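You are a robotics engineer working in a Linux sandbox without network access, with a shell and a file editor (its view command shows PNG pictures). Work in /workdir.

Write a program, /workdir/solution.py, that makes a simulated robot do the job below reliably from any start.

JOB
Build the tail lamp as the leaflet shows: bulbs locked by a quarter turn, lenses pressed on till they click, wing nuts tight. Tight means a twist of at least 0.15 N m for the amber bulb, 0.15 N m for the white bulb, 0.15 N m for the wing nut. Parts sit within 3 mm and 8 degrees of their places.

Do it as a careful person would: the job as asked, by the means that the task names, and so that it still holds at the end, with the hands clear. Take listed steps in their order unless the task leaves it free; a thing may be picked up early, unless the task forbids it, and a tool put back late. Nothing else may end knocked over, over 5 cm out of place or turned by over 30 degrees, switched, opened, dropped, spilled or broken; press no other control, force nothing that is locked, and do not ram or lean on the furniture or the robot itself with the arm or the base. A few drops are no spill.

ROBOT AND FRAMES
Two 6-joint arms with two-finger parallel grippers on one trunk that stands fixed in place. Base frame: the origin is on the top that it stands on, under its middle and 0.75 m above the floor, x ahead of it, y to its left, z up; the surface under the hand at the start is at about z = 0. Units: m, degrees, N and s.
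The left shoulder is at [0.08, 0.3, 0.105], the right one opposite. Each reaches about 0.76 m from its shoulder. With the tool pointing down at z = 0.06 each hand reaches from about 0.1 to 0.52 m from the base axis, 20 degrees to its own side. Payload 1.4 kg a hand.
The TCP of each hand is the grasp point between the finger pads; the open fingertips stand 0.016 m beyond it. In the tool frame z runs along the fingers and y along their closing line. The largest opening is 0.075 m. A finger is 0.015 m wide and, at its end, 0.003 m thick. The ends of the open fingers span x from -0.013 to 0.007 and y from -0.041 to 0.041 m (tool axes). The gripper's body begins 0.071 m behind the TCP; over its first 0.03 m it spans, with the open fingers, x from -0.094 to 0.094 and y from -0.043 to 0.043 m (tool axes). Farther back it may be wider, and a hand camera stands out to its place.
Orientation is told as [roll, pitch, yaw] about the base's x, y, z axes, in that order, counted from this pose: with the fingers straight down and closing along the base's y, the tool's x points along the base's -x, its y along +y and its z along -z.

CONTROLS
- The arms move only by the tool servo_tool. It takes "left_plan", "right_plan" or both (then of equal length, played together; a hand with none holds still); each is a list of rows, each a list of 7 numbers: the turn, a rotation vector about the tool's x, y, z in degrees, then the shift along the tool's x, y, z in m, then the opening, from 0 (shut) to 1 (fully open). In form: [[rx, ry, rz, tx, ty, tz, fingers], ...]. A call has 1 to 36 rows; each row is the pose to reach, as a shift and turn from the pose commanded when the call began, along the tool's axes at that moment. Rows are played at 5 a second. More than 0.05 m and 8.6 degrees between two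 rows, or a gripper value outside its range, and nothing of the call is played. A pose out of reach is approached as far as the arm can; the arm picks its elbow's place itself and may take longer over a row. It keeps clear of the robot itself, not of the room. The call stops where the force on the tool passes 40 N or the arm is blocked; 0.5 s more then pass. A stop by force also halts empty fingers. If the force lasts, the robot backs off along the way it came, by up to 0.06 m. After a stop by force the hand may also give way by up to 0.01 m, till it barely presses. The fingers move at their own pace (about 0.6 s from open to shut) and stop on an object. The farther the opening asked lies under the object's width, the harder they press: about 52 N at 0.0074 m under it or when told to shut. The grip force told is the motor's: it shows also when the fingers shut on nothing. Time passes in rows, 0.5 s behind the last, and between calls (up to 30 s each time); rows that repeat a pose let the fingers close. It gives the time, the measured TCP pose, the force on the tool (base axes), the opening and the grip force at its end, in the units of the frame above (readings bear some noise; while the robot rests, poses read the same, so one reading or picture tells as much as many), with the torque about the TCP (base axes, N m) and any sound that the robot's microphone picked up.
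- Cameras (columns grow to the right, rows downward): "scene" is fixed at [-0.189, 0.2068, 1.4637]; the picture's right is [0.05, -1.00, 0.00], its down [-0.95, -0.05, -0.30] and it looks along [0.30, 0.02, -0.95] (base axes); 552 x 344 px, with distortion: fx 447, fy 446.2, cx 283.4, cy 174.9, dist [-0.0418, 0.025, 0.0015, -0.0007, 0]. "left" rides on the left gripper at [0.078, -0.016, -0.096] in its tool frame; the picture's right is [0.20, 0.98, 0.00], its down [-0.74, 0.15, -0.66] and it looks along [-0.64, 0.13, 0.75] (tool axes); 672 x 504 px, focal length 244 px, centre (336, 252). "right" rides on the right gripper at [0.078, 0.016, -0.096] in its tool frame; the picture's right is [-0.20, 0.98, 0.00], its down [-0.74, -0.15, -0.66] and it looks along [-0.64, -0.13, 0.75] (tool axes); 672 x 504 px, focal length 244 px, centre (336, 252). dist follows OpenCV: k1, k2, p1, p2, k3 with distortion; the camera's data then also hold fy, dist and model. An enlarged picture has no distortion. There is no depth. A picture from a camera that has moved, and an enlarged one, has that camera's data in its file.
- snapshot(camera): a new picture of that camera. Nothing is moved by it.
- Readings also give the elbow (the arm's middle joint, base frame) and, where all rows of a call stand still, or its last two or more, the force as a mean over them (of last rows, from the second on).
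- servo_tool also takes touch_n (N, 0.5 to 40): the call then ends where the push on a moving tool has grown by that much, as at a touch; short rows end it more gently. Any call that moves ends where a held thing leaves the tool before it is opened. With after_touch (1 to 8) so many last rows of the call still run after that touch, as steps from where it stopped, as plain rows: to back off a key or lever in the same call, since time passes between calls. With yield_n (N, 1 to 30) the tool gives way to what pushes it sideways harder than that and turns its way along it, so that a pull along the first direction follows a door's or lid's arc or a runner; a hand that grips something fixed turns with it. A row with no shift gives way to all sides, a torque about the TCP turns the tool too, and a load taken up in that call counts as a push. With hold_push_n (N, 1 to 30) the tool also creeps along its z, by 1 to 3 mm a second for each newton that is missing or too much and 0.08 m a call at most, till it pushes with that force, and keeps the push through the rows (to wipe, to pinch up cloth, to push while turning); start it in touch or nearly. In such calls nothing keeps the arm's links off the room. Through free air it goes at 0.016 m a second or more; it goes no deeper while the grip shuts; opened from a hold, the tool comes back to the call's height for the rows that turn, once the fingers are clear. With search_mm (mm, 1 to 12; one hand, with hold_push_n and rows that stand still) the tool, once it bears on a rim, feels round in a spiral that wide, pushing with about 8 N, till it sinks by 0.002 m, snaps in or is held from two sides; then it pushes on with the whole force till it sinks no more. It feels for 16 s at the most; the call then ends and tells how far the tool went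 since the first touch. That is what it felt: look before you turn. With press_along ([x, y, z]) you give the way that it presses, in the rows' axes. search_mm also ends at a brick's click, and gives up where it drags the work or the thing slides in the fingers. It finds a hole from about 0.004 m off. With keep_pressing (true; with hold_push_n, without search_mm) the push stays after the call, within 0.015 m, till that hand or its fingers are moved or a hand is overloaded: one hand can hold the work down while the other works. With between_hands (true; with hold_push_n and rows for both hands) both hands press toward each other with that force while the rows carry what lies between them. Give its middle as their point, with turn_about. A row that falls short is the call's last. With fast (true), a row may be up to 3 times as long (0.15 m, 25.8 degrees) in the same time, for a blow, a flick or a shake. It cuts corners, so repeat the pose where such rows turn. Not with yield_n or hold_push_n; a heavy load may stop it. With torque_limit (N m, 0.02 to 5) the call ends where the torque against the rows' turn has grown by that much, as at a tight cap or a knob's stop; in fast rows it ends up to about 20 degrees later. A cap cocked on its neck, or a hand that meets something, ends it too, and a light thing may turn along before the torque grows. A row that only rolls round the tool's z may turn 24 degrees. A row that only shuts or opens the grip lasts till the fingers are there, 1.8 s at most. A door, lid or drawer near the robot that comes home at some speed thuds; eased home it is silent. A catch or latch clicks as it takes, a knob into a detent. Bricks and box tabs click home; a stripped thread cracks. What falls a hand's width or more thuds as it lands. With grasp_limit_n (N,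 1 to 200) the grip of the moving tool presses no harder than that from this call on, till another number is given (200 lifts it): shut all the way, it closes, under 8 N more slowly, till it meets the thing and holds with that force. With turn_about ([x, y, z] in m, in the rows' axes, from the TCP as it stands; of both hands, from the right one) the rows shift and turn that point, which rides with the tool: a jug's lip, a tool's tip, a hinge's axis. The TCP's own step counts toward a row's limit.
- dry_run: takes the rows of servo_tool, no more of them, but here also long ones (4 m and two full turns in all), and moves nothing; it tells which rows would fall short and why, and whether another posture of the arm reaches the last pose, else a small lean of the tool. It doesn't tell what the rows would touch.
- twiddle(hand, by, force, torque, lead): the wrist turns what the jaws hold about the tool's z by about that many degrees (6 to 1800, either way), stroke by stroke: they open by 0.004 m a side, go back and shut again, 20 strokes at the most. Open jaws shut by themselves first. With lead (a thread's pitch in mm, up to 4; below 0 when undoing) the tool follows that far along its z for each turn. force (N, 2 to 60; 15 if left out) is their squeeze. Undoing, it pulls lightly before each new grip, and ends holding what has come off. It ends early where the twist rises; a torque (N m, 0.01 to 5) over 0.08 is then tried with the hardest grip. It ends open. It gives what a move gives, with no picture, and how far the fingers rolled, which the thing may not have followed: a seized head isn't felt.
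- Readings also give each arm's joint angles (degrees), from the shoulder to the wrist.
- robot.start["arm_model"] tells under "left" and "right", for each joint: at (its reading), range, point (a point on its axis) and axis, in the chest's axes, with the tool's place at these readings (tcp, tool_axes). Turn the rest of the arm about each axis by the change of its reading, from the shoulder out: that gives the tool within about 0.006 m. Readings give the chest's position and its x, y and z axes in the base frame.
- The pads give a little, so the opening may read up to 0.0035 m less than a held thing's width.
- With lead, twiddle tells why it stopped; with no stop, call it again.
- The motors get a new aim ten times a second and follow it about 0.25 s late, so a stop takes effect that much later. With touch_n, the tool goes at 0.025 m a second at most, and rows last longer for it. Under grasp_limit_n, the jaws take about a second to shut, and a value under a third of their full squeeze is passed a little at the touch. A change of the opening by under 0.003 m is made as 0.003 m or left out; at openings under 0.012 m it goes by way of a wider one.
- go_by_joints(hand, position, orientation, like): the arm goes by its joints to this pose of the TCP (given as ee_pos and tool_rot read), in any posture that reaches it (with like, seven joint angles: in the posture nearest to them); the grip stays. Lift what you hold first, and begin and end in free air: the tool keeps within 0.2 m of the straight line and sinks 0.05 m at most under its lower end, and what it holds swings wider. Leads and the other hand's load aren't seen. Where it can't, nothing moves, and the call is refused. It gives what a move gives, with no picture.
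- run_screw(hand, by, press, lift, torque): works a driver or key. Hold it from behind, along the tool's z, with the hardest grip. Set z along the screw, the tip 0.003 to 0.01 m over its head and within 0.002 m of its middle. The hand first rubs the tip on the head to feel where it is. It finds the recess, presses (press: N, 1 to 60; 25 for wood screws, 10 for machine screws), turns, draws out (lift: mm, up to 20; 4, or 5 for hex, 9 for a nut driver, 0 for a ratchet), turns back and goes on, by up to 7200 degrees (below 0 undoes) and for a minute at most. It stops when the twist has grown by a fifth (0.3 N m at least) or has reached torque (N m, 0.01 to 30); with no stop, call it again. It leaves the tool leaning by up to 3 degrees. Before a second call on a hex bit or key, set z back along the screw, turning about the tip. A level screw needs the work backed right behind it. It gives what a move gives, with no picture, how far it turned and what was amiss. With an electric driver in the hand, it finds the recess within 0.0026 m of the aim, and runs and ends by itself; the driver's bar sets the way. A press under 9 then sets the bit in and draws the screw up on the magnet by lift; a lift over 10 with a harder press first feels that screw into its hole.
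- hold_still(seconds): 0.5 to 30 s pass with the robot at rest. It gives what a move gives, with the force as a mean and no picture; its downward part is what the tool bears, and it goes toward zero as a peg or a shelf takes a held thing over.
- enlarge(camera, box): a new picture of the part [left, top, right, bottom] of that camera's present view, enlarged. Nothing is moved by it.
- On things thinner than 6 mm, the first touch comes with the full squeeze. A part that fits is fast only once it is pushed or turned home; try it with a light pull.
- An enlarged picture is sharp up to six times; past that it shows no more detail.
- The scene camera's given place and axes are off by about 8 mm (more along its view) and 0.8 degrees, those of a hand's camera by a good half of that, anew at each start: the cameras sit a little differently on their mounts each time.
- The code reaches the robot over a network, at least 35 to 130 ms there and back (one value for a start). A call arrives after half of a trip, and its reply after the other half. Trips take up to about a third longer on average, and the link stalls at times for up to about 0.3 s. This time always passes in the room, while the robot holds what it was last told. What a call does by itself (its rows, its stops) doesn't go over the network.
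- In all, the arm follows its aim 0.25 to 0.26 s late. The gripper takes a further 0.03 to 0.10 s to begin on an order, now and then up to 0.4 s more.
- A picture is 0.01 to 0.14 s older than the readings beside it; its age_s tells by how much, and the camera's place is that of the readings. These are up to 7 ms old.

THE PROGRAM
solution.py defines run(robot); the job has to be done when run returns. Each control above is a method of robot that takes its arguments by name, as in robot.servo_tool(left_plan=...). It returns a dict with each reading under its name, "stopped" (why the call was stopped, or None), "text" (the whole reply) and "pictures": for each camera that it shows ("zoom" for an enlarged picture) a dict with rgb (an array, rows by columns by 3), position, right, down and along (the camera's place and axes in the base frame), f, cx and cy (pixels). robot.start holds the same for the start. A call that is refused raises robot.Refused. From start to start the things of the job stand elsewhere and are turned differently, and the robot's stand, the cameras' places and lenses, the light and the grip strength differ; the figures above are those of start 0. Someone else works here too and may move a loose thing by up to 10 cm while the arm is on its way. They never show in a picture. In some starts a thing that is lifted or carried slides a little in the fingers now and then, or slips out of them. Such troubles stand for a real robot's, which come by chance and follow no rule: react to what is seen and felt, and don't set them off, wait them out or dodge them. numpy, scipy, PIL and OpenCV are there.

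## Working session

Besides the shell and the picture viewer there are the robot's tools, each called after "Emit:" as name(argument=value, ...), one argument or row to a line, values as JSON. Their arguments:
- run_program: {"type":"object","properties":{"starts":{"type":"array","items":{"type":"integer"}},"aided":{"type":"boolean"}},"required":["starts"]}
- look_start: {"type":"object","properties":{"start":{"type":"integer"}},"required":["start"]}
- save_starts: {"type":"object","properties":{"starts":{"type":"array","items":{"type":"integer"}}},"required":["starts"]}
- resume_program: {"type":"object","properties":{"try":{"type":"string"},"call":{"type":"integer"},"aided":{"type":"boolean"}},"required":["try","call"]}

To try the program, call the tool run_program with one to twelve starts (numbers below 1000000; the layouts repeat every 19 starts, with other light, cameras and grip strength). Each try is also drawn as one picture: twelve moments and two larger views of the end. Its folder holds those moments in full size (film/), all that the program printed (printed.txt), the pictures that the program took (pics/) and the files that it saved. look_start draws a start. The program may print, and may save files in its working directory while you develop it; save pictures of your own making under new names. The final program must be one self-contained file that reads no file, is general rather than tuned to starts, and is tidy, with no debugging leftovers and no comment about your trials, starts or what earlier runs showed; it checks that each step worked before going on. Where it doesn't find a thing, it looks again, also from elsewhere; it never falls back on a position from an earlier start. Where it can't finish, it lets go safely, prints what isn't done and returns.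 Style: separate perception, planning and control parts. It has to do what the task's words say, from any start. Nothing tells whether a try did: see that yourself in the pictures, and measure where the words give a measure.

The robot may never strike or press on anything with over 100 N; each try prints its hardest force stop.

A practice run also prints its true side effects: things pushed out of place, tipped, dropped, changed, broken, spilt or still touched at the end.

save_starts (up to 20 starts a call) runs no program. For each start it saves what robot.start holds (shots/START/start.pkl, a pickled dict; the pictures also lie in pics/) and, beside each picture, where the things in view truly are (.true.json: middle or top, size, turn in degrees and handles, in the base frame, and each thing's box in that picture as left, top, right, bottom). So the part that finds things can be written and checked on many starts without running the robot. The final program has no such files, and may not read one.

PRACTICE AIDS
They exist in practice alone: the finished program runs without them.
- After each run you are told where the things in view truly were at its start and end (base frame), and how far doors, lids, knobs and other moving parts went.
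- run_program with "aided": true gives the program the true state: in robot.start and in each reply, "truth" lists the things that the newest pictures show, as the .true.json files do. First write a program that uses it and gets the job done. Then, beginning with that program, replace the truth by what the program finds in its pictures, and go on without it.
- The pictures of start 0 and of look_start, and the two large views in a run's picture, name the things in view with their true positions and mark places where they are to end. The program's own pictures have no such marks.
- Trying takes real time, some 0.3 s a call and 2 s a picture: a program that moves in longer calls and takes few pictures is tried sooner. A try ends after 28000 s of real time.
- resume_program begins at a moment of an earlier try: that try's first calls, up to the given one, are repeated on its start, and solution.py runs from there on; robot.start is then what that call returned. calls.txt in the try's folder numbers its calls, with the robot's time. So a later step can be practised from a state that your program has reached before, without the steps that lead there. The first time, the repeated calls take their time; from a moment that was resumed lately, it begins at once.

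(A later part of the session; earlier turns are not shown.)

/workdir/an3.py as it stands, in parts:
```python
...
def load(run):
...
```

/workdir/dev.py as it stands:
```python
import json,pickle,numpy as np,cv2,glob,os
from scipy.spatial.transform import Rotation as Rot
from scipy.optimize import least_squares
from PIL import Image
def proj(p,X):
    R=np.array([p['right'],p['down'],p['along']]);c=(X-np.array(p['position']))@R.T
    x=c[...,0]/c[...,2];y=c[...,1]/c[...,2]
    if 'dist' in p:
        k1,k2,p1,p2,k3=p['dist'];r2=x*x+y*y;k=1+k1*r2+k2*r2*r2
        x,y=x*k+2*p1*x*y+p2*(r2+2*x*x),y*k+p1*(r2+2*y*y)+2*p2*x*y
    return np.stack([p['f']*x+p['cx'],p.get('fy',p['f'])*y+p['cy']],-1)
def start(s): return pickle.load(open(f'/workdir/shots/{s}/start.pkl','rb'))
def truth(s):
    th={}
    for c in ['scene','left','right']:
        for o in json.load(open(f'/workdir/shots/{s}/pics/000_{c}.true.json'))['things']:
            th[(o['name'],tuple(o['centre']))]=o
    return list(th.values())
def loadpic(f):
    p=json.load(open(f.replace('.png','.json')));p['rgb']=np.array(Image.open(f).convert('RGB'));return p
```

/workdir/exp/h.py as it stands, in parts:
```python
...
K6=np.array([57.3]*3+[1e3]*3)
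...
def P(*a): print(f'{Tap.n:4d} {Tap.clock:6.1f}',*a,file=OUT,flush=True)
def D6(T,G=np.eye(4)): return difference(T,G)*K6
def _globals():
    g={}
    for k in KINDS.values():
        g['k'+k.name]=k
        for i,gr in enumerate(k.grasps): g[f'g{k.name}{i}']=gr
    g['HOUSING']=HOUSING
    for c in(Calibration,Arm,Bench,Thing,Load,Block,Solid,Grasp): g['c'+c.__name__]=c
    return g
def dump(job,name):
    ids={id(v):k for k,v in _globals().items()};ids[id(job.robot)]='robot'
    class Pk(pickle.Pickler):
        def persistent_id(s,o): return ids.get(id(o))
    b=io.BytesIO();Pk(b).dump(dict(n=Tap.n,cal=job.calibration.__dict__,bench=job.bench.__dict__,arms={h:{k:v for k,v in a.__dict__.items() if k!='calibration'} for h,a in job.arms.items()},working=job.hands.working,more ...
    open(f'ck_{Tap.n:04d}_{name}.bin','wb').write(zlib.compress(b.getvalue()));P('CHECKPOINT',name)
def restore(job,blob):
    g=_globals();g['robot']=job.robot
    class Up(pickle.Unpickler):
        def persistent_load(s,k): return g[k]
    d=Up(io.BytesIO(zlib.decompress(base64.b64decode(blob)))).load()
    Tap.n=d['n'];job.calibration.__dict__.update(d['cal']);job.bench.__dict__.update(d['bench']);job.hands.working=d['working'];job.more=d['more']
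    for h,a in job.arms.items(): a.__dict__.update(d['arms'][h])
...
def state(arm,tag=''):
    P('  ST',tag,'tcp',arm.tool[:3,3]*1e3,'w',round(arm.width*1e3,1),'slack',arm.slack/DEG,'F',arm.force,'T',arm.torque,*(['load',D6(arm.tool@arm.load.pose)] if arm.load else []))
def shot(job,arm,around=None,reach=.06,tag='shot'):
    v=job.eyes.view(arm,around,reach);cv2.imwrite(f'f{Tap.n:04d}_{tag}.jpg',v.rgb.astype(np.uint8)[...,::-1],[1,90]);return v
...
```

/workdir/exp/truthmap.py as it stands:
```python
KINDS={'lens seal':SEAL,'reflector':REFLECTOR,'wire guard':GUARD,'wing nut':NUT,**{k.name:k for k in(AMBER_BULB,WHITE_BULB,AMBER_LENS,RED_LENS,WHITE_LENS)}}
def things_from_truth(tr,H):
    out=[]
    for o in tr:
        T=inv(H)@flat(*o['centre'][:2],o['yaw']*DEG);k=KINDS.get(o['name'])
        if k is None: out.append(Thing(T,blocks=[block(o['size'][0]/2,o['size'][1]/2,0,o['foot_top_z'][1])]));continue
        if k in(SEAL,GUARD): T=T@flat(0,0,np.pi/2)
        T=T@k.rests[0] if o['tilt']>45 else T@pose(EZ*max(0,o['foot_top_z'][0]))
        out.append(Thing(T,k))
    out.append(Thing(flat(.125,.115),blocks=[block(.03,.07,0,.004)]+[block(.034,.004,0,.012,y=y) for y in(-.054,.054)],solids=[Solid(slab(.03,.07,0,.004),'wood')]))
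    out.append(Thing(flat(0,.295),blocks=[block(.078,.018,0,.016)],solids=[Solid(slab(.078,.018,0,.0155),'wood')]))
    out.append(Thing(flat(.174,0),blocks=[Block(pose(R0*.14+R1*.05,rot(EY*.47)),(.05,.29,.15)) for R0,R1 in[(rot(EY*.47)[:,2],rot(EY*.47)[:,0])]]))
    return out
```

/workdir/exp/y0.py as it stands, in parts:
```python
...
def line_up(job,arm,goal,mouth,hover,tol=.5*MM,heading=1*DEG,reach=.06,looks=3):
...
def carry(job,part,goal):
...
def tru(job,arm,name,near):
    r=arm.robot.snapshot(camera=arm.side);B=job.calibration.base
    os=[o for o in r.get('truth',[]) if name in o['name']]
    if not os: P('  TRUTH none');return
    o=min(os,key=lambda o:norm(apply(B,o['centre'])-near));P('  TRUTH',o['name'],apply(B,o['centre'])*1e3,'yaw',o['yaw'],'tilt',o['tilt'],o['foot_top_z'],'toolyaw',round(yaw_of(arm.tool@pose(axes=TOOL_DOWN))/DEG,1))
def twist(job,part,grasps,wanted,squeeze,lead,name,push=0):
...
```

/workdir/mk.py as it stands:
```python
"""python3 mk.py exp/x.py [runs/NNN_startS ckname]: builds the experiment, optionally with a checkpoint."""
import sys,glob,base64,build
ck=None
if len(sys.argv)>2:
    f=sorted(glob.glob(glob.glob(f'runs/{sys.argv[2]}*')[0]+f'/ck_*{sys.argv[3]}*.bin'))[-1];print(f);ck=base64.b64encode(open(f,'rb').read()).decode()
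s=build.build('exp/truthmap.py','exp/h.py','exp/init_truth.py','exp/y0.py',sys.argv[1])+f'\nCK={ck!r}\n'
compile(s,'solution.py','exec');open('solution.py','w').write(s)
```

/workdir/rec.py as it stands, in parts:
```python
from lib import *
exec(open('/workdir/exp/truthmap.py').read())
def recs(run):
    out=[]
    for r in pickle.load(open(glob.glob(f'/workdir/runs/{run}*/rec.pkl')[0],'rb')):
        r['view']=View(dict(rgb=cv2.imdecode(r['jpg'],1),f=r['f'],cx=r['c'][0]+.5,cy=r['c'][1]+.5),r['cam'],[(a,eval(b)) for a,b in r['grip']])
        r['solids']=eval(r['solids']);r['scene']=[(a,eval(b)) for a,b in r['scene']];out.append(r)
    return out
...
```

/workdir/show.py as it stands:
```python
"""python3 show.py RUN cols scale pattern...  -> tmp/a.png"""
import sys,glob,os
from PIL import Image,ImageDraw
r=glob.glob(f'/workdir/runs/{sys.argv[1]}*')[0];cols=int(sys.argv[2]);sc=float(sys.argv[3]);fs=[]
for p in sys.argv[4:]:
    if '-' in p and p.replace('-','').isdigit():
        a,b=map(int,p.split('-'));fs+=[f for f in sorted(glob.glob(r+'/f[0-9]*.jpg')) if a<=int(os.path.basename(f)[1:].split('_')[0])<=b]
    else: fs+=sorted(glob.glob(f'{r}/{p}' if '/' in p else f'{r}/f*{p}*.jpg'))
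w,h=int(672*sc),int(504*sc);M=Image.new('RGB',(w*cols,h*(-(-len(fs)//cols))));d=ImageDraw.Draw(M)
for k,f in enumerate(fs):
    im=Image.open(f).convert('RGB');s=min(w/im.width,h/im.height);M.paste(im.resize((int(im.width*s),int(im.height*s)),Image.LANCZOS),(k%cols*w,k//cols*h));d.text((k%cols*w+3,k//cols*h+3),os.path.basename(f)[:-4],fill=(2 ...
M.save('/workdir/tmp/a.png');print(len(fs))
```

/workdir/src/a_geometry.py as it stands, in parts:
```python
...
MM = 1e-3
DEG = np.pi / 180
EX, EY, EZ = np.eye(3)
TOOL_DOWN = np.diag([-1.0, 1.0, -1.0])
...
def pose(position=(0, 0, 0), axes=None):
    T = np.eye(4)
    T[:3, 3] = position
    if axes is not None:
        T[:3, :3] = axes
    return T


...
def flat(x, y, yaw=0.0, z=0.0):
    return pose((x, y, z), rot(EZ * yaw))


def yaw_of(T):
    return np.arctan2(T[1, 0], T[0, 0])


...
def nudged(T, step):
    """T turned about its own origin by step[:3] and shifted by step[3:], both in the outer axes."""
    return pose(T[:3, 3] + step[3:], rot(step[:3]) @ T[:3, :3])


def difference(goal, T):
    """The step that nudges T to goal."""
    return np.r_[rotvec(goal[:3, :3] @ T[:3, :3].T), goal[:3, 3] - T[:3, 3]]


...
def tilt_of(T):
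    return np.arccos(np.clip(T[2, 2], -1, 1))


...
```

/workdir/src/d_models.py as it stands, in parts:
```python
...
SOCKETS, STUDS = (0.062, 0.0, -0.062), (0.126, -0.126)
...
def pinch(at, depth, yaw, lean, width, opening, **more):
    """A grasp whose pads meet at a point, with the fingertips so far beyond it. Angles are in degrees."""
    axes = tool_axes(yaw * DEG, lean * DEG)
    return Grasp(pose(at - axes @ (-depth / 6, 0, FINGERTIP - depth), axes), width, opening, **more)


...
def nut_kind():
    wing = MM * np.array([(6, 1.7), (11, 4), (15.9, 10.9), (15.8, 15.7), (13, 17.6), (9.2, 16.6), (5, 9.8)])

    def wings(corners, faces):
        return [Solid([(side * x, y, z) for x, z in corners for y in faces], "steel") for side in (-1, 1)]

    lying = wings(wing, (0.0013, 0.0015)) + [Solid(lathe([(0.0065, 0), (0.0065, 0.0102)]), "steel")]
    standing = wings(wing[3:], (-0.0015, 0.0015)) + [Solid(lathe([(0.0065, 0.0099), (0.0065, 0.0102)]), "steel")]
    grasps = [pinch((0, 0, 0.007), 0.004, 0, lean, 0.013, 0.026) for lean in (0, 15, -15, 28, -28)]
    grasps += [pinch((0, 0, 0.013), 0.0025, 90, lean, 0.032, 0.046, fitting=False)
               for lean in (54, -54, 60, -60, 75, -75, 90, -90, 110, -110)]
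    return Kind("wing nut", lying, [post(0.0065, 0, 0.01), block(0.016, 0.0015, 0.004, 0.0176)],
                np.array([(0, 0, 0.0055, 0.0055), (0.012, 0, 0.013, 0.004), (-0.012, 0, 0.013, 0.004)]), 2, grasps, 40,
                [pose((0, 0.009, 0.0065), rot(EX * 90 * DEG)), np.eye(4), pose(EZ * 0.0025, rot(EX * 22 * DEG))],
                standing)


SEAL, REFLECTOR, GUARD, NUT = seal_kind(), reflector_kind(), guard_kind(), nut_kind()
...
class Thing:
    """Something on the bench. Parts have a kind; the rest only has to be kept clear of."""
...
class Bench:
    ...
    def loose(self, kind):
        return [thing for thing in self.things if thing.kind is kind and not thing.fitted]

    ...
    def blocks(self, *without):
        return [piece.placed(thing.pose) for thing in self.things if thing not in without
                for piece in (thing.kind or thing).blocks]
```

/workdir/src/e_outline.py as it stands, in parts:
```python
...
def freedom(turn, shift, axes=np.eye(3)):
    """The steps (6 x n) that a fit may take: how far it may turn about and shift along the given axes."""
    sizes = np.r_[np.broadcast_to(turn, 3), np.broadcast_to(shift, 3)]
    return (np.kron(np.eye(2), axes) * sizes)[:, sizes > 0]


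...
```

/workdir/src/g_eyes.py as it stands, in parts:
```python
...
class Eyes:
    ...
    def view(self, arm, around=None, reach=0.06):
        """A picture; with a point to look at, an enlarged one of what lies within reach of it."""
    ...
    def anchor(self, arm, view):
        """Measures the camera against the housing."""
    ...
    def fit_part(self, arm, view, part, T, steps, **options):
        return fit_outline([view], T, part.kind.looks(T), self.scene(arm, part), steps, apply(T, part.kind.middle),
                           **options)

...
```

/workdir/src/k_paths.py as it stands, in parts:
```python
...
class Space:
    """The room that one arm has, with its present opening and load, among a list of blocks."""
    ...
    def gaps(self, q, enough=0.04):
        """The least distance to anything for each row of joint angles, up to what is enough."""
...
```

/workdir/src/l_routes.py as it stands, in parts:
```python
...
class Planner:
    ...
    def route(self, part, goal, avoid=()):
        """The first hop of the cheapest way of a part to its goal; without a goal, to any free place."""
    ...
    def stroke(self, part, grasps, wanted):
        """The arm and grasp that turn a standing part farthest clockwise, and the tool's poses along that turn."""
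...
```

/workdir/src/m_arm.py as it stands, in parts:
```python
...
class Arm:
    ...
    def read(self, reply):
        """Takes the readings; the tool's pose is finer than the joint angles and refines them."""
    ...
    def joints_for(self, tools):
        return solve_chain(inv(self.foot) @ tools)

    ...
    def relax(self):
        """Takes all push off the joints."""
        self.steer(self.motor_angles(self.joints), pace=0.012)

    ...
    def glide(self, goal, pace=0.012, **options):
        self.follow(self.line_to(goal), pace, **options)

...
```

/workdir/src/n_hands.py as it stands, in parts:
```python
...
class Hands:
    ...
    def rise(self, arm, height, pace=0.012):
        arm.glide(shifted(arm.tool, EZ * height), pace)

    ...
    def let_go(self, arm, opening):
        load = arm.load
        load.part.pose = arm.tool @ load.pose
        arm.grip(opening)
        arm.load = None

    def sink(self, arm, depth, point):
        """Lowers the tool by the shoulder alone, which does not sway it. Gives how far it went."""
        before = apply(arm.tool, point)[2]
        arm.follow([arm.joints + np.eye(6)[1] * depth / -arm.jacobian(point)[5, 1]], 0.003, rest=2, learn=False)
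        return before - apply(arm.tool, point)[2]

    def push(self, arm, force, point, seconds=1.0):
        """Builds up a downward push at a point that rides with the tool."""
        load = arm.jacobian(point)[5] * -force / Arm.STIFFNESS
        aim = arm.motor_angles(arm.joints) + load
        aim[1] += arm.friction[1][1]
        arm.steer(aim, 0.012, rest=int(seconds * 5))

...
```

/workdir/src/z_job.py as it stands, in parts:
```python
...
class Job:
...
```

Emit:
resume_program(
  try="023_start17",
  call=580,
  aided=true,
)

```text
start 17: the program ran to its end; ended at 826 s after 0 calls; force stops 0; side effects: none; picture: runs/024_start17/film.png
truly, at the start (base frame, m): lens seal middle [0.455, 0.095, 0.014], turned -90.0 degrees; reflector middle [0.127, -0.094, 0.007], turned -162.0 degrees; reflector middle [0.479, 0.256, 0.007], turned -113.0 degrees; reflector middle [0.141, -0.012, 0.007], turned 15.0 degrees; wire guard middle [0.435, -0.196, 0.032], turned -86.0 degrees; amber bulb middle [0.243, 0.372, 0.011], turned 152.0 degrees; white bulb middle [0.322, 0.373, 0.011], turned 46.0 degrees; white bulb middle [0.398, 0.233, 0.011], turned -179.0 degrees; amber lens middle [0.305, -0.319, 0.026], turned -134.0 degrees; red lens middle [0.317, -0.466, 0.026], turned -62.0 degrees; white lens middle [0.194, -0.177, 0.026], turned -82.0 degrees; wing nut middle [0.254, -0.049, 0.009], turned -77.0 degrees; wing nut middle [0.209, -0.054, 0.007], turned 27.0 degrees; slider block middle [0.42, -0.545, 0.009], turned -90.0 degrees; slider block middle [0.36, -0.545, 0.009], turned -90.0 degrees; cross pin middle [0.281, -0.545, 0.015], turned -90.0 degrees
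truly, at the end (base frame, m): lens seal middle [0.329, -0.019, 0.034], turned -90.0 degrees; wire guard middle [0.33, -0.019, 0.064], turned -90.0 degrees; amber lens middle [0.33, 0.042, 0.061], turned 0.0 degrees; red lens middle [0.33, -0.02, 0.061], turned 90.0 degrees; white lens middle [0.33, -0.082, 0.061], turned 0.0 degrees; wing nut middle [0.254, -0.049, 0.009], turned -77.0 degrees; wing nut middle [0.209, -0.054, 0.007], turned 27.0 degrees; tail lamp leaflet middle [0.605, -0.008, 0.133], turned -88.0 degrees
n
    experiment(job)
    ~~~~~~~~~~^^^^^
  File "solution.py", line 1796, in experiment
    arm,goal=carry(job,part,goal);pt=arm.load.pose[:3,3];dump(job,'held')
             ~~~~~^^^^^^^^^^^^^^^
  File "solution.py", line 1740, in carry
    hop=job.planner.route(part,goal);P('HOP',part.kind.name,hop.arm.side,hop.final,D6(hop.source@hop.grasp.tool,pose(axes=TOOL_DOWN)),D6(hop.target@hop.grasp.tool,pose(axes=TOOL_DOWN)))
  File "solution.py", line 1220, in route
    raise Trouble(f"no hand can take the {kind.name} where it lies")
<run_path>.Trouble: no hand can take the wing nut where it lies
```

```bash
cd /workdir && python3 - <<'E'
p='src/d_models.py';s=open(p).read()
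s=s.replace("for lean in (54, -54, 60, -60, 75, -75, 90, -90, 110, -110)]","for lean in (0, 20, -20, 54, -54, 60, -60, 75, -75, 90, -90, 110, -110)]")
open(p,'w').write(s)
E
cat > ckl.py <<'E'
"""offline: load a checkpoint into a Job"""
from lib import *
import io,zlib,base64
exec(open('/workdir/exp/truthmap.py').read())
class R_:
    start=start(0)
    class Refused(Exception): pass
def load_ck(run,name):
    src=open('/workdir/exp/h.py').read()
    g=globals();exec(src[src.index('def _globals'):src.index('REC=[]')],g)
    class Tap: n=0
    g['Tap']=Tap
    job=Job(R_());f=sorted(glob.glob(glob.glob(f'/workdir/runs/{run}*')[0]+f'/ck_*{name}*.bin'))[-1]
    restore(job,base64.b64encode(open(f,'rb').read()));return job
def D6(T,G=np.eye(4)): return difference(T,G)*K6
E
cat > t18.py <<'E'
from ckl import *
job=load_ck('023','guard');pl=job.planner
for n in job.bench.loose(NUT):
    print(D6(n.pose))
    for y in STUDS:
        try:
            t=time.time();h=pl.route(n,flat(0,y,0,.044));print(' ',y,h.arm.side,h.final,NUT.grasps.index(h.grasp) if 0 else [g is h.grasp for g in NUT.grasps].index(True),D6(h.target),round(time.time()-t,1))
        except Trouble as e: print(' ',y,e)
hub=[pinch((0,0,.007),.004,0,l,.013,.022) for l in(0,12,-12)];tip=[pinch((0,0,.013),.004,90,l,.032,.04) for l in(0,12,-12)]
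for y in STUDS:
  for z in(.045,.035):
    for yaw in range(0,180,30):
        n=Thing(flat(0,y,yaw*DEG,z),NUT);o=[]
        for gs in(hub,tip):
            try: a,g,tools=pl.stroke(n,gs,200*DEG);o.append((a.side,[g is x for x in gs].index(True),len(tools)*7.5-7.5,round(yaw_of(tools[0]@pose(axes=TOOL_DOWN))/DEG)))
            except Trouble: o.append(None)
        print(y,z,yaw,o)
E
python3 t18.py
```

```text
[  0.     0.   -77.01 -76.   -29.     0.  ]
  0.126 left False 5 [   0.      0.    150.01 -151.09   36.22    0.  ] 0.8
  -0.126 left False 5 [  -0.     -0.   -120.01 -151.09   36.22    0.  ] 0.8
[  88.2    21.07   21.07 -126.12  -28.14    6.5 ]
  0.126 right False 11 [  17.26   17.26   88.8  -111.72   76.83    2.5 ] 0.8
  -0.126 right False 9 [  21.49    5.76   29.63 -149.54  -63.77    2.5 ] 0.7
0.126 0.045 0 [('left', 1, 7.5, 0), ('left', 1, 7.5, -90)]
0.126 0.045 30 [('left', 1, 37.5, 30), None]
0.126 0.045 60 [('left', 1, 67.5, 60), None]
0.126 0.045 90 [('right', 1, 75.0, 90), None]
0.126 0.045 120 [None, None]
0.126 0.045 150 [None, ('left', 2, 22.5, 60)]
0.126 0.035 0 [None, ('right', 1, 22.5, 90)]
0.126 0.035 30 [('left', 2, 7.5, 30), None]
0.126 0.035 60 [('left', 2, 37.5, 60), None]
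0.126 0.035 90 [('right', 1, 15.0, 90), None]
0.126 0.035 120 [None, None]
0.126 0.035 150 [None, ('left', 2, 22.5, 60)]
-0.126 0.045 0 [('right', 2, 97.5, 0), ('right', 1, 7.5, 90)]
-0.126 0.045 30 [None, ('right', 2, 37.5, -60)]
-0.126 0.045 60 [('right', 1, 15.0, 60), None]
-0.126 0.045 90 [('right', 2, 7.5, -90), None]
-0.126 0.045 120 [('right', 2, 37.5, -60), None]
-0.126 0.045 150 [('right', 2, 67.5, -30), None]
-0.126 0.035 0 [None, ('right', 1, 7.5, 90)]
-0.126 0.035 30 [None, ('right', 2, 37.5, -60)]
-0.126 0.035 60 [None, None]
-0.126 0.035 90 [('right', 2, 7.5, -90), None]
-0.126 0.035 120 [('right', 2, 37.5, -60), None]
-0.126 0.035 150 [('right', 2, 67.5, -30), None]
```

```bash
cd /workdir && cat > t18.py <<'E'
from ckl import *
job=load_ck('023','guard');pl=job.planner
part=Thing(np.eye(4),NUT);blocks=pl.blocks()
for y in STUDS:
  for z in(.045,.035):
    for l in(-12,0,12,20,28,36):
        g=pinch((0,0,.007),.004,0,l,.013,.022);arm=job.arms['left' if y>0 else 'right']
        tools=np.array([flat(0,y,a*DEG,z)@g.tool for a in range(-180,180,6)]);sp=Space(arm,blocks,g.opening);q=arm.joints_for(tools)
        room=sp.room(q);gap=sp.gaps(np.nan_to_num(q),.009)
        print(y,z,f'{l:3d}',''.join('.' if r<2.5*DEG else '#' if a<0 else str(int(a*1e3)) for r,a in zip(room,gap)))
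E
python3 t18.py
```

```text
0.126 0.045 -12 ...###########################012456899999999...............
0.126 0.045   0 ....##########################123444445789999...............
0.126 0.045  12 .....##1321####0####1231####012224443222234.................
0.126 0.045  20 ......5444333456543334445433310###01320####.................
0.126 0.045  28 .......655667888887665566654320###########..................
0.126 0.045  36 ........78888888888888777765321##########...................
0.126 0.035 -12 ...###############################12222222222...............
0.126 0.035   0 ....#################################12333333...............
0.126 0.035  12 .....#####################################0.................
0.126 0.035  20 ......##0######1######0####################.................
0.126 0.035  28 .......11111111111111111110###############..................
0.126 0.035  36 ........00000000000000000000#############...................
-0.126 0.045 -12 ..............99999999998654210##########################...
-0.126 0.045   0 ...............9999987544444321#########################....
-0.126 0.045  12 ................75432222344422210####1321####0####1231#.....
-0.126 0.045  20 .................1####02310###013334544433345654333444......
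-0.126 0.045  28 ..................############02345666556678888876655.......
-0.126 0.045  36 ...................###########1235677778888888888888........
-0.126 0.035 -12 ..............2222222222221##############################...
-0.126 0.035   0 ...............333333321################################....
-0.126 0.035  12 ................220####################################.....
-0.126 0.035  20 .................#####################0######1######0#......
-0.126 0.035  28 ..................################0111111111111111111.......
-0.126 0.035  36 ...................##############0000000000000000000........
```

```bash
cd /workdir && sed -i 's/g=pinch((0,0,.007),.004,0,l,.013,.022)/g=pinch((0,0,.008),.003-abs(l)*2e-5,0,l,.013,.021)/' t18.py && python3 t18.py
cat > exp/y9.py <<'E'
def experiment(job):
    H=job.hands
    nuts=job.bench.loose(NUT);[P('nut',D6(n.pose)) for n in nuts]
    part=max(nuts,key=lambda n:tilt_of(n.pose));goal=flat(0,-.126,0,.044)
    arm,goal=carry(job,part,goal);pt=arm.load.pose[:3,3];dump(job,'held')
    goal[2,3]=.04
    line_up(job,arm,goal,.005,.025,tol=.4*MM,heading=2*DEG);tru(job,arm,'nut',goal[:3,3]);shot(job,arm,goal[:3,3],.025);dump(job,'up')
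    H.sink(arm,.007,pt);state(arm,'sunk');tru(job,arm,'nut',goal[:3,3]);shot(job,arm,goal[:3,3],.025)
    for f in(3,6):
        H.push(arm,f,pt,.6);state(arm,f'push{f}');tru(job,arm,'nut',goal[:3,3]);shot(job,arm,goal[:3,3],.025)
    dump(job,'on')
E
python3 mk.py exp/y9.py 023 guard
```

```text
0.126 0.045 -12 ...##########################0134467899999999...............
0.126 0.045   0 ....#########################0234455556799999...............
0.126 0.045  12 .....#0243210#020#0123420#00132234554332234.................
0.126 0.045  20 ......66543344676443345665433310##0243100##.................
0.126 0.045  28 .......7666789999987666787654310######1###..................
0.126 0.045  36 ........99999999999999988886531##########...................
0.126 0.035 -12 ...##############################024444444444...............
0.126 0.035   0 ....################################023555555...............
0.126 0.035  12 .....############################01#######1.................
0.126 0.035  20 ......01210###020###01210###########0######.................
0.126 0.035  28 .......333333333333333333321##############..................
0.126 0.035  36 ........333333333333333333331############...................
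-0.126 0.045 -12 ..............999999999987644310#########################...
-0.126 0.045   0 ...............99999976555544320########################....
-0.126 0.045  12 ................7643223345543223100#0243210#020#0123420.....
-0.126 0.045  20 .................0##0013420##0133345665433446764433456......
-0.126 0.045  28 ..................####1######013456787666789999987666.......
-0.126 0.045  36 ...................###########1356888899999999999999........
-0.126 0.035 -12 ..............44444444444420#############################...
-0.126 0.035   0 ...............5555555320###############################....
-0.126 0.035  12 ................431#######10###########################.....
-0.126 0.035  20 .................#######0###########01210###020###0121......
-0.126 0.035  28 ..................###############12333333333333333333.......
-0.126 0.035  36 ...................#############13333333333333333333........
runs/023_start17/ck_0580_guard.bin
```

Emit:
resume_program(
  try="023_start17",
  call=580,
  aided=true,
)

```text
start 17: the program ran to its end; ended at 883 s after 46 calls; force stops 0; side effects: tl nut1 is still touched; picture: runs/025_start17/film.png
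truly, at the start (base frame, m): lens seal middle [0.455, 0.095, 0.014], turned -90.0 degrees; reflector middle [0.127, -0.094, 0.007], turned -162.0 degrees; reflector middle [0.479, 0.256, 0.007], turned -113.0 degrees; reflector middle [0.141, -0.012, 0.007], turned 15.0 degrees; wire guard middle [0.435, -0.196, 0.032], turned -86.0 degrees; amber bulb middle [0.243, 0.372, 0.011], turned 152.0 degrees; white bulb middle [0.322, 0.373, 0.011], turned 46.0 degrees; white bulb middle [0.398, 0.233, 0.011], turned -179.0 degrees; amber lens middle [0.305, -0.319, 0.026], turned -134.0 degrees; red lens middle [0.317, -0.466, 0.026], turned -62.0 degrees; white lens middle [0.194, -0.177, 0.026], turned -82.0 degrees; wing nut middle [0.254, -0.049, 0.009], turned -77.0 degrees; wing nut middle [0.209, -0.054, 0.007], turned 27.0 degrees; slider block middle [0.42, -0.545, 0.009], turned -90.0 degrees; slider block middle [0.36, -0.545, 0.009], turned -90.0 degrees; cross pin middle [0.281, -0.545, 0.015], turned -90.0 degrees
truly, at the end (base frame, m): lens seal middle [0.329, -0.019, 0.034], turned -90.0 degrees; wire guard middle [0.33, -0.019, 0.064], turned -90.0 degrees; amber lens middle [0.33, 0.042, 0.061], turned 0.0 degrees; red lens middle [0.33, -0.02, 0.061], turned 90.0 degrees; white lens middle [0.33, -0.082, 0.061], turned 0.0 degrees; wing nut middle [0.254, -0.049, 0.009], turned -77.0 degrees; wing nut middle [0.33, -0.146, 0.05], turned 0.0 degrees; tail lamp leaflet middle [0.605, -0.008, 0.133], turned -88.0 degrees; slider block middle [0.36, -0.545, 0.009], turned -90.0 degrees; cross pin middle [0.281, -0.545, 0.015], turned -90.0 degrees; slider block middle [0.42, -0.545, 0.009], turned -90.0 degrees
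```

```bash
cd /workdir && cut -c1-220 runs/025*/out.txt; python3 show.py 025 4 .7 580-640
```

```text
 580    0.0 nut [  0.     0.   -77.01 -76.   -29.     0.  ]
 580    0.0 nut [  88.2    21.07   21.07 -126.12  -28.14    6.5 ]
 580    0.0 HOP wing nut right False [  36.52  -22.44  112.4  -116.51  -47.11   17.18] [ -33.36   19.26  116.34 -150.5   -62.1    26.22]
 583  832.3      fit wing_nut 146 0.83 [ 0.14 -0.08  0.59  0.23  2.21 -1.48]
 586  836.7      fit wing_nut 137 0.75 [-0.   -0.15 -0.11  0.5  -0.72 -0.29]
 588  840.1    settle True
 589  842.2    close_on 
 590  844.2    take 
 590  844.2   ST taken tcp [-115.19  -44.45   53.36] w 30.8 slack [ 0.36 -1.25 -1.2   0.76 -0.28  0.32] F [-0.2 -0.8 -3.7] T [ 0.07 -0.07  0.  ] load [  88.16   21.5    21.15 -124.6   -26.23   42.89]
 592  847.8      fit wing_nut 115 0.76 [-0.19 -0.09 -0.11  0.02  0.45 -0.12]
 592  847.8      fit wing_nut 116 0.59 [-3.91 -2.27  0.06 -2.08  2.55 -3.82]
 594  851.8    sink 0.0049199602338420925
 597  856.0    put_down 
 597  856.0 HOP wing nut right True [   0.      0.     29.81 -150.64  -65.75   19.  ] [   0.      0.      0.     -0.67 -126.     63.  ]
 599  860.1      fit wing_nut 124 0.71 [ 0.06  0.06  7.06 -2.5   3.79  0.75]
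 602  863.1      fit wing_nut 112 0.71 [-0.06 -0.    0.96  0.97  0.07 -0.92]
 604  866.3    settle True
 605  867.9    close_on 
 606  869.9    take 
 606  869.9   ST taken tcp [-152.49  -62.47   54.98] w 12.1 slack [ 0.32 -1.51 -0.95  0.49 -0.28 -0.28] F [ 1.5 -0.7 -2.7] T [ 0.05 -0.01 -0.01] load [  -0.49    0.1    37.87 -151.99  -62.26   35.78]
 606  869.9 CHECKPOINT held
 608  873.2      fit housing 317 0.94 [ 0.02 -0.11  0.01  1.14 -0.36 -0.41]
 609  873.2      fit wing_nut 96 0.72 [-0.04  0.05 -0.12 -0.33 -0.44  0.12]
 609  873.2      fit wing_nut 97 0.71 [-0.03  0.36 -0.2  -1.05 -0.29  1.22]
 609  873.2   ST sight tcp [  -2.23 -124.77   89.36] w 12.1 slack [-0.83  0.8   1.   -0.77  1.06  0.63] F [-0.6  0.4  2.7] T [-0.08  0.01  0.05] load [  -0.11    0.     -0.08   -1.94 -125.24   70.29]
 611  875.6      fit housing 301 0.93 [ 0.09  0.01 -0.06  0.25 -0.5   0.06]
 612  875.6      fit wing_nut 95 0.81 [-0.02  0.01 -0.17 -0.2  -0.45  0.12]
 612  875.6      fit wing_nut 96 0.73 [-0.04  0.34 -0.31 -0.85 -0.33  0.89]
 612  875.6   ST sight tcp [   0.22 -124.86   69.58] w 12.1 slack [-0.72  0.75  1.42 -1.16  1.04 -0.78] F [0.1 0.7 3.2] T [-0.11  0.03 -0.07] load [   0.32   -0.78    0.04    0.89 -125.2    50.51]
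 613  877.0    settle True
 613  877.0   ST settled tcp [  -0.14 -125.28   67.07] w 12.1 slack [-0.42 -0.14  0.21 -0.28 -0.11 -0.32] F [0.6 1.1 0.2] T [ 0.    0.02 -0.02] load [   0.08   -0.37    0.03    0.39 -125.7    48.  ]
 614  877.0      fit housing 294 0.95 [ 0.04  0.01  0.02 -0.04 -0.29 -0.19]
 615  877.0      fit wing_nut 95 0.75 [ 0.01 -0.03 -0.09 -0.18 -0.42  0.12]
 615  877.0      fit wing_nut 96 0.68 [-0.07  0.37 -0.27 -0.89 -0.29  0.89]
 615  877.0   ST sight tcp [  -0.06 -125.11   67.29] w 12.1 slack [-0.42 -0.14  0.21 -0.28 -0.11 -0.32] F [0.6 1.1 0.2] T [ 0.    0.02 -0.02] load [   0.07   -0.42    0.08    0.5  -125.5    48.22]
 615  877.0    settle True
 615  877.0   ST settled tcp [  -0.06 -125.11   67.29] w 12.1 slack [-0.42 -0.14  0.21 -0.28 -0.11 -0.32] F [0.6 1.1 0.2] T [ 0.    0.02 -0.02] load [   0.07   -0.42    0.08    0.5  -125.5    48.22]
 616  877.0   TRUTH wing nut [   0.33 -126.26   57.  ] yaw 0.0 tilt 1 [0.048, 0.067] toolyaw 0.2
 617  877.0 CHECKPOINT up
 618  879.6    sink 0.0043846910269202954
 618  879.6   ST sunk tcp [  -0.27 -125.79   62.91] w 12.1 slack [-0.34  1.26  0.23 -0.27 -0.1  -0.28] F [-2.1  0.4  2. ] T [ 0.01  0.04 -0.07] load [  -0.32    0.33    0.03    0.04 -126.32   43.84]
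 619  879.6   TRUTH wing nut [   0.35 -127.26   53.  ] yaw 0.0 tilt 0 [0.044, 0.062] toolyaw 0.1
 621  881.2   ST push3 tcp [  -0.18 -125.9    62.77] w 12.1 slack [ 0.05  1.36  0.43 -0.4  -0.23 -0.  ] F [-2.3 -0.6  1.6] T [0.01 0.06 0.  ] load [  -0.3     0.36   -0.02    0.12 -126.41   43.69]
 622  881.2   TRUTH wing nut [   0.35 -127.26   53.  ] yaw 0.0 tilt 0 [0.044, 0.062] toolyaw 0.1
 624  882.8   ST push6 tcp [   0.76 -125.75   60.17] w 12.1 slack [-0.07  1.53  0.92 -0.57 -0.15  0.04] F [-0.4 -0.8  4.9] T [-0.01 -0.04  0.01] load [  -0.59    0.4     0.09    1.04 -126.37   41.1 ]
 625  882.8   TRUTH wing nut [   1.35 -127.24   50.  ] yaw 0.0 tilt 0 [0.041, 0.059] toolyaw 0.2
 626  882.8 CHECKPOINT on
 626  882.8 END
15
```

View /workdir/tmp/a.png

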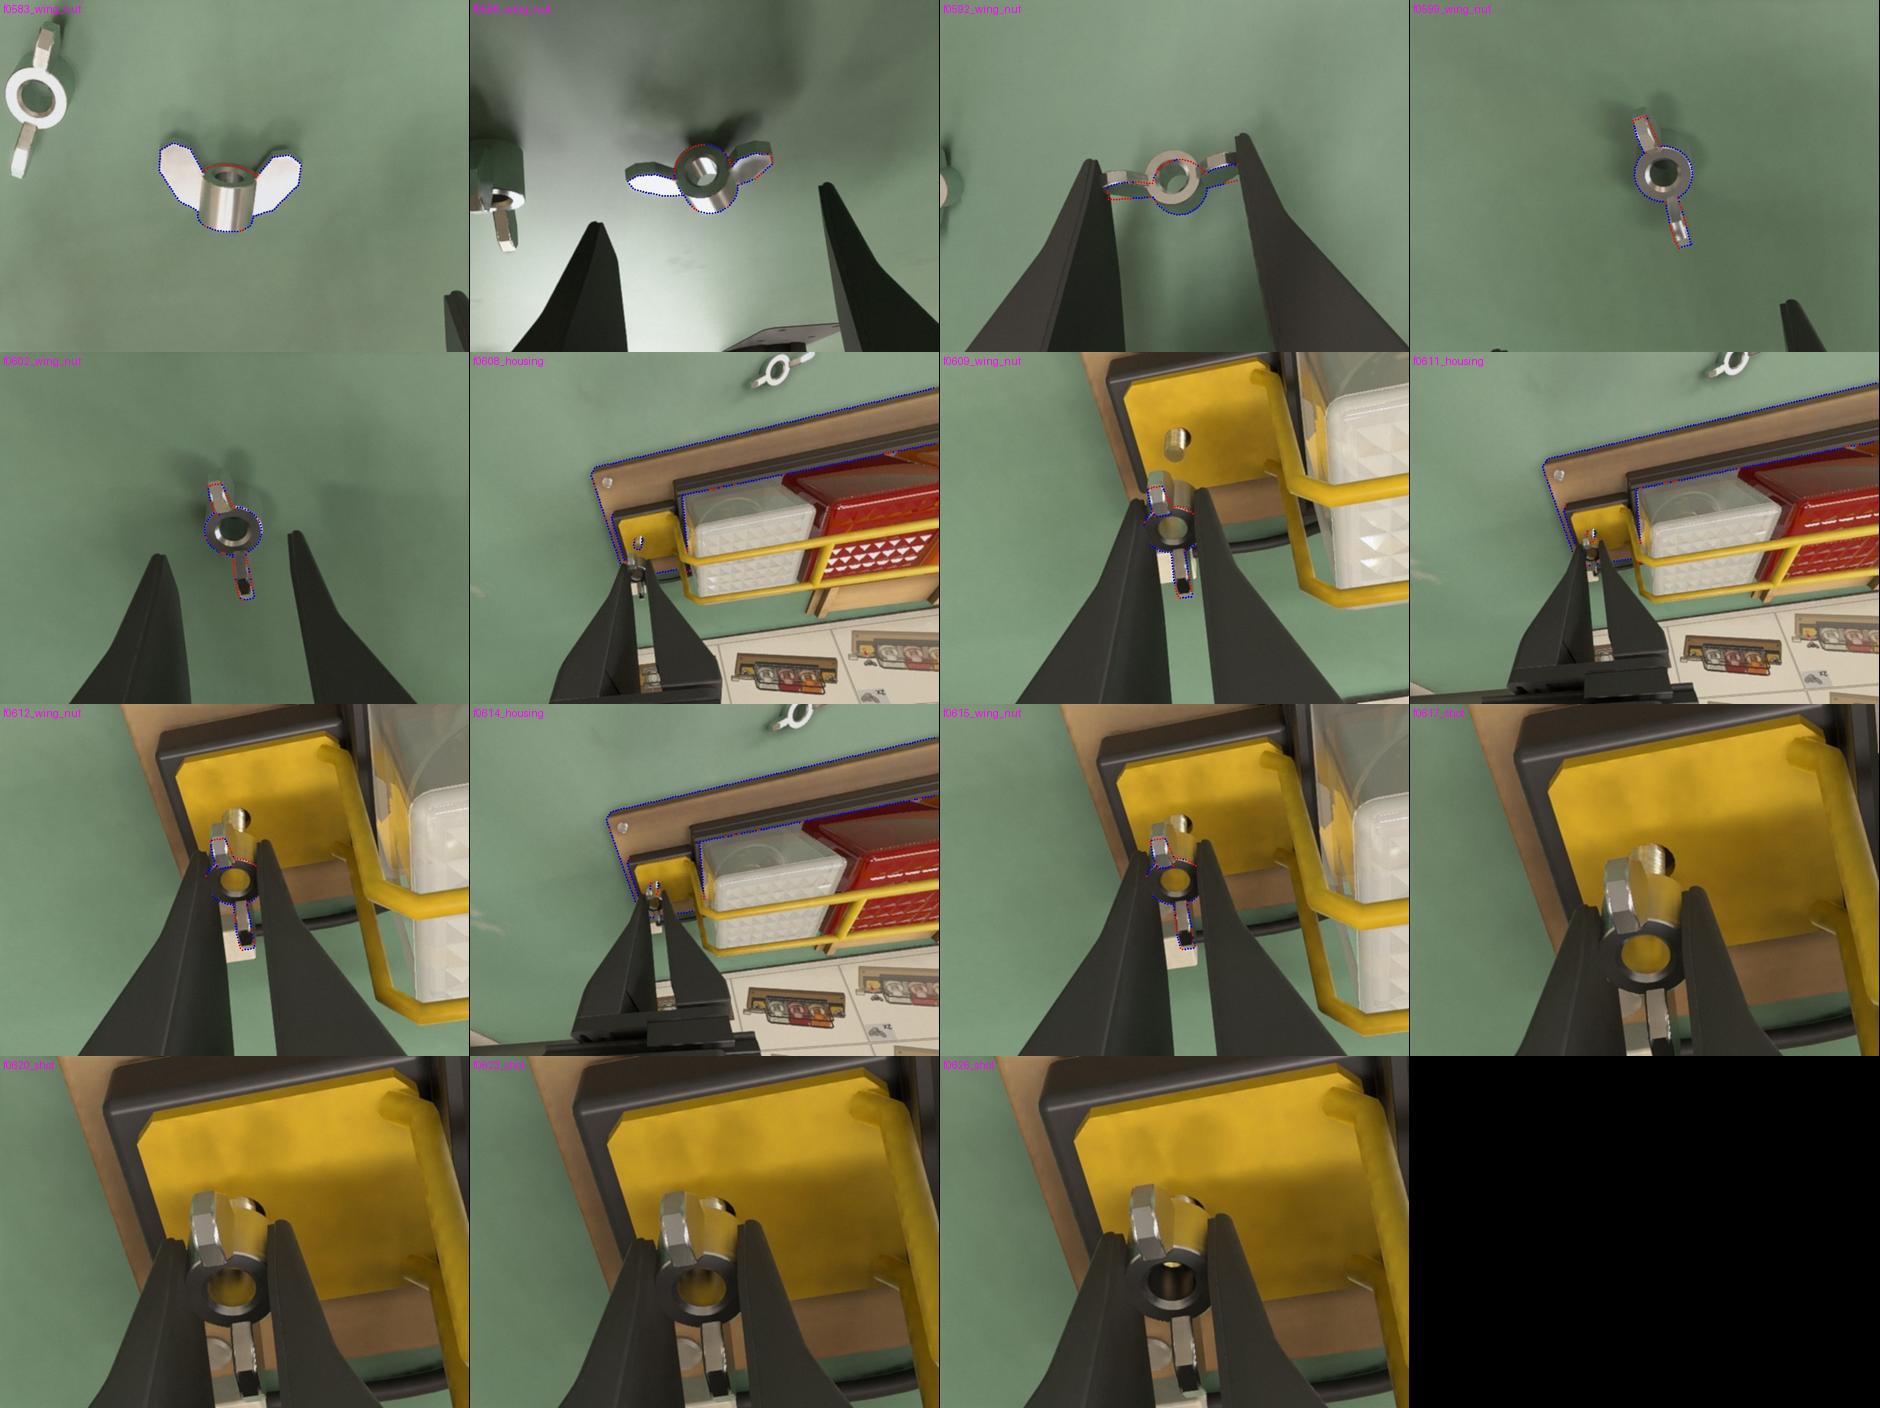

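```bash
cd /workdir && cat > exp/y10.py <<'E'
def experiment(job):
    H=job.hands;arm=job.arms['right'];part=arm.load.part;pt=arm.load.pose[:3,3]
    H.push(arm,9,pt,.6);state(arm,'push9');tru(job,arm,'nut',part.middle)
    T0=arm.tool;ax=np.array((0,-.126,.04))
    arm.relax()
    for a in(25,50,75):
        arm.glide(nudged(pose(ax),np.r_[0,0,-a*DEG,0,0,-.002])@pose(-ax)@T0,learn=False,rest=1);state(arm,'turn');tru(job,arm,'nut',ax)
    arm.relax();H.let_go(arm,.021);H.rise(arm,.02);tru(job,arm,'nut',ax);shot(job,arm,ax,.025)
    part.pose=flat(0,-.126,yaw_of(part.pose),.0408);part.fitted=True;dump(job,'started')
    gs=[pinch((0,0,.008),.003-abs(l)*2e-5,0,l,.013,.021) for l in(0,12,22,28,36)]
    for k in range(8):
        f=job.eyes.fit_part(arm,job.eyes.view(arm,part.middle,.035),part,part.pose,freedom((0,0,6*DEG),(.0005,.0005,.001)));P('NUT',D6(f.pose),f.score)
        if f.score>.45: part.pose=flat(0,-.126,yaw_of(f.pose),part.pose[2,3])
        done=twist(job,part,gs,200*DEG,30,.001,'nut');part.pose=part.pose@flat(0,0,done,done/2/np.pi*.001);P('DONE',done/DEG)
        job.eyes.anchor(arm,job.eyes.view(arm,EZ*.03+(0,-.08,0),.13));dump(job,'stroke')
E
python3 mk.py exp/y10.py 025 on
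```

```text
runs/025_start17/ck_0626_on.bin
```

Emit:
resume_program(
  try="025_start17",
  call=626,
  aided=true,
)

```text
start 17: the program ran to its end; ended at 1032 s after 103 calls; force stops 0; side effects: none; picture: runs/026_start17/film.png
truly, at the start (base frame, m): lens seal middle [0.455, 0.095, 0.014], turned -90.0 degrees; reflector middle [0.127, -0.094, 0.007], turned -162.0 degrees; reflector middle [0.479, 0.256, 0.007], turned -113.0 degrees; reflector middle [0.141, -0.012, 0.007], turned 15.0 degrees; wire guard middle [0.435, -0.196, 0.032], turned -86.0 degrees; amber bulb middle [0.243, 0.372, 0.011], turned 152.0 degrees; white bulb middle [0.322, 0.373, 0.011], turned 46.0 degrees; white bulb middle [0.398, 0.233, 0.011], turned -179.0 degrees; amber lens middle [0.305, -0.319, 0.026], turned -134.0 degrees; red lens middle [0.317, -0.466, 0.026], turned -62.0 degrees; white lens middle [0.194, -0.177, 0.026], turned -82.0 degrees; wing nut middle [0.254, -0.049, 0.009], turned -77.0 degrees; wing nut middle [0.209, -0.054, 0.007], turned 27.0 degrees; slider block middle [0.42, -0.545, 0.009], turned -90.0 degrees; slider block middle [0.36, -0.545, 0.009], turned -90.0 degrees; cross pin middle [0.281, -0.545, 0.015], turned -90.0 degrees
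truly, at the end (base frame, m): wire guard middle [0.33, -0.019, 0.064], turned -90.0 degrees; amber lens middle [0.33, 0.042, 0.061], turned 0.0 degrees; red lens middle [0.33, -0.02, 0.061], turned 90.0 degrees; white lens middle [0.33, -0.082, 0.061], turned 0.0 degrees; wing nut middle [0.254, -0.049, 0.009], turned -77.0 degrees; wing nut middle [0.33, -0.146, 0.049], turned -177.0 degrees; tail lamp leaflet middle [0.605, -0.008, 0.133], turned -88.0 degrees; cross pin middle [0.281, -0.545, 0.015], turned -90.0 degrees; slider block middle [0.36, -0.545, 0.009], turned -90.0 degrees; slider block middle [0.42, -0.545, 0.009], turned -90.0 degrees
experiment
    done=twist(job,part,gs,200*DEG,30,.001,'nut');part.pose=part.pose@flat(0,0,done,done/2/np.pi*.001);P('DONE',done/DEG)
  File "solution.py", line 1771, in twist
    H=job.hands;arm,grasp,tools=job.planner.stroke(part,grasps,wanted);P('STROKE',arm.side,[g is grasp for g in grasps].index(True),len(tools)*7.5-7.5,round(yaw_of(tools[0]@pose(axes=TOOL_DOWN))/DEG))
                                ~~~~~~~~~~~~~~~~~~^^^^^^^^^^^^^^^^^^^^
  File "solution.py", line 1256, in stroke
    raise Trouble(f"no hand can turn the {part.kind.name}")
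<run_path>.Trouble: no hand can turn the wing nut
```

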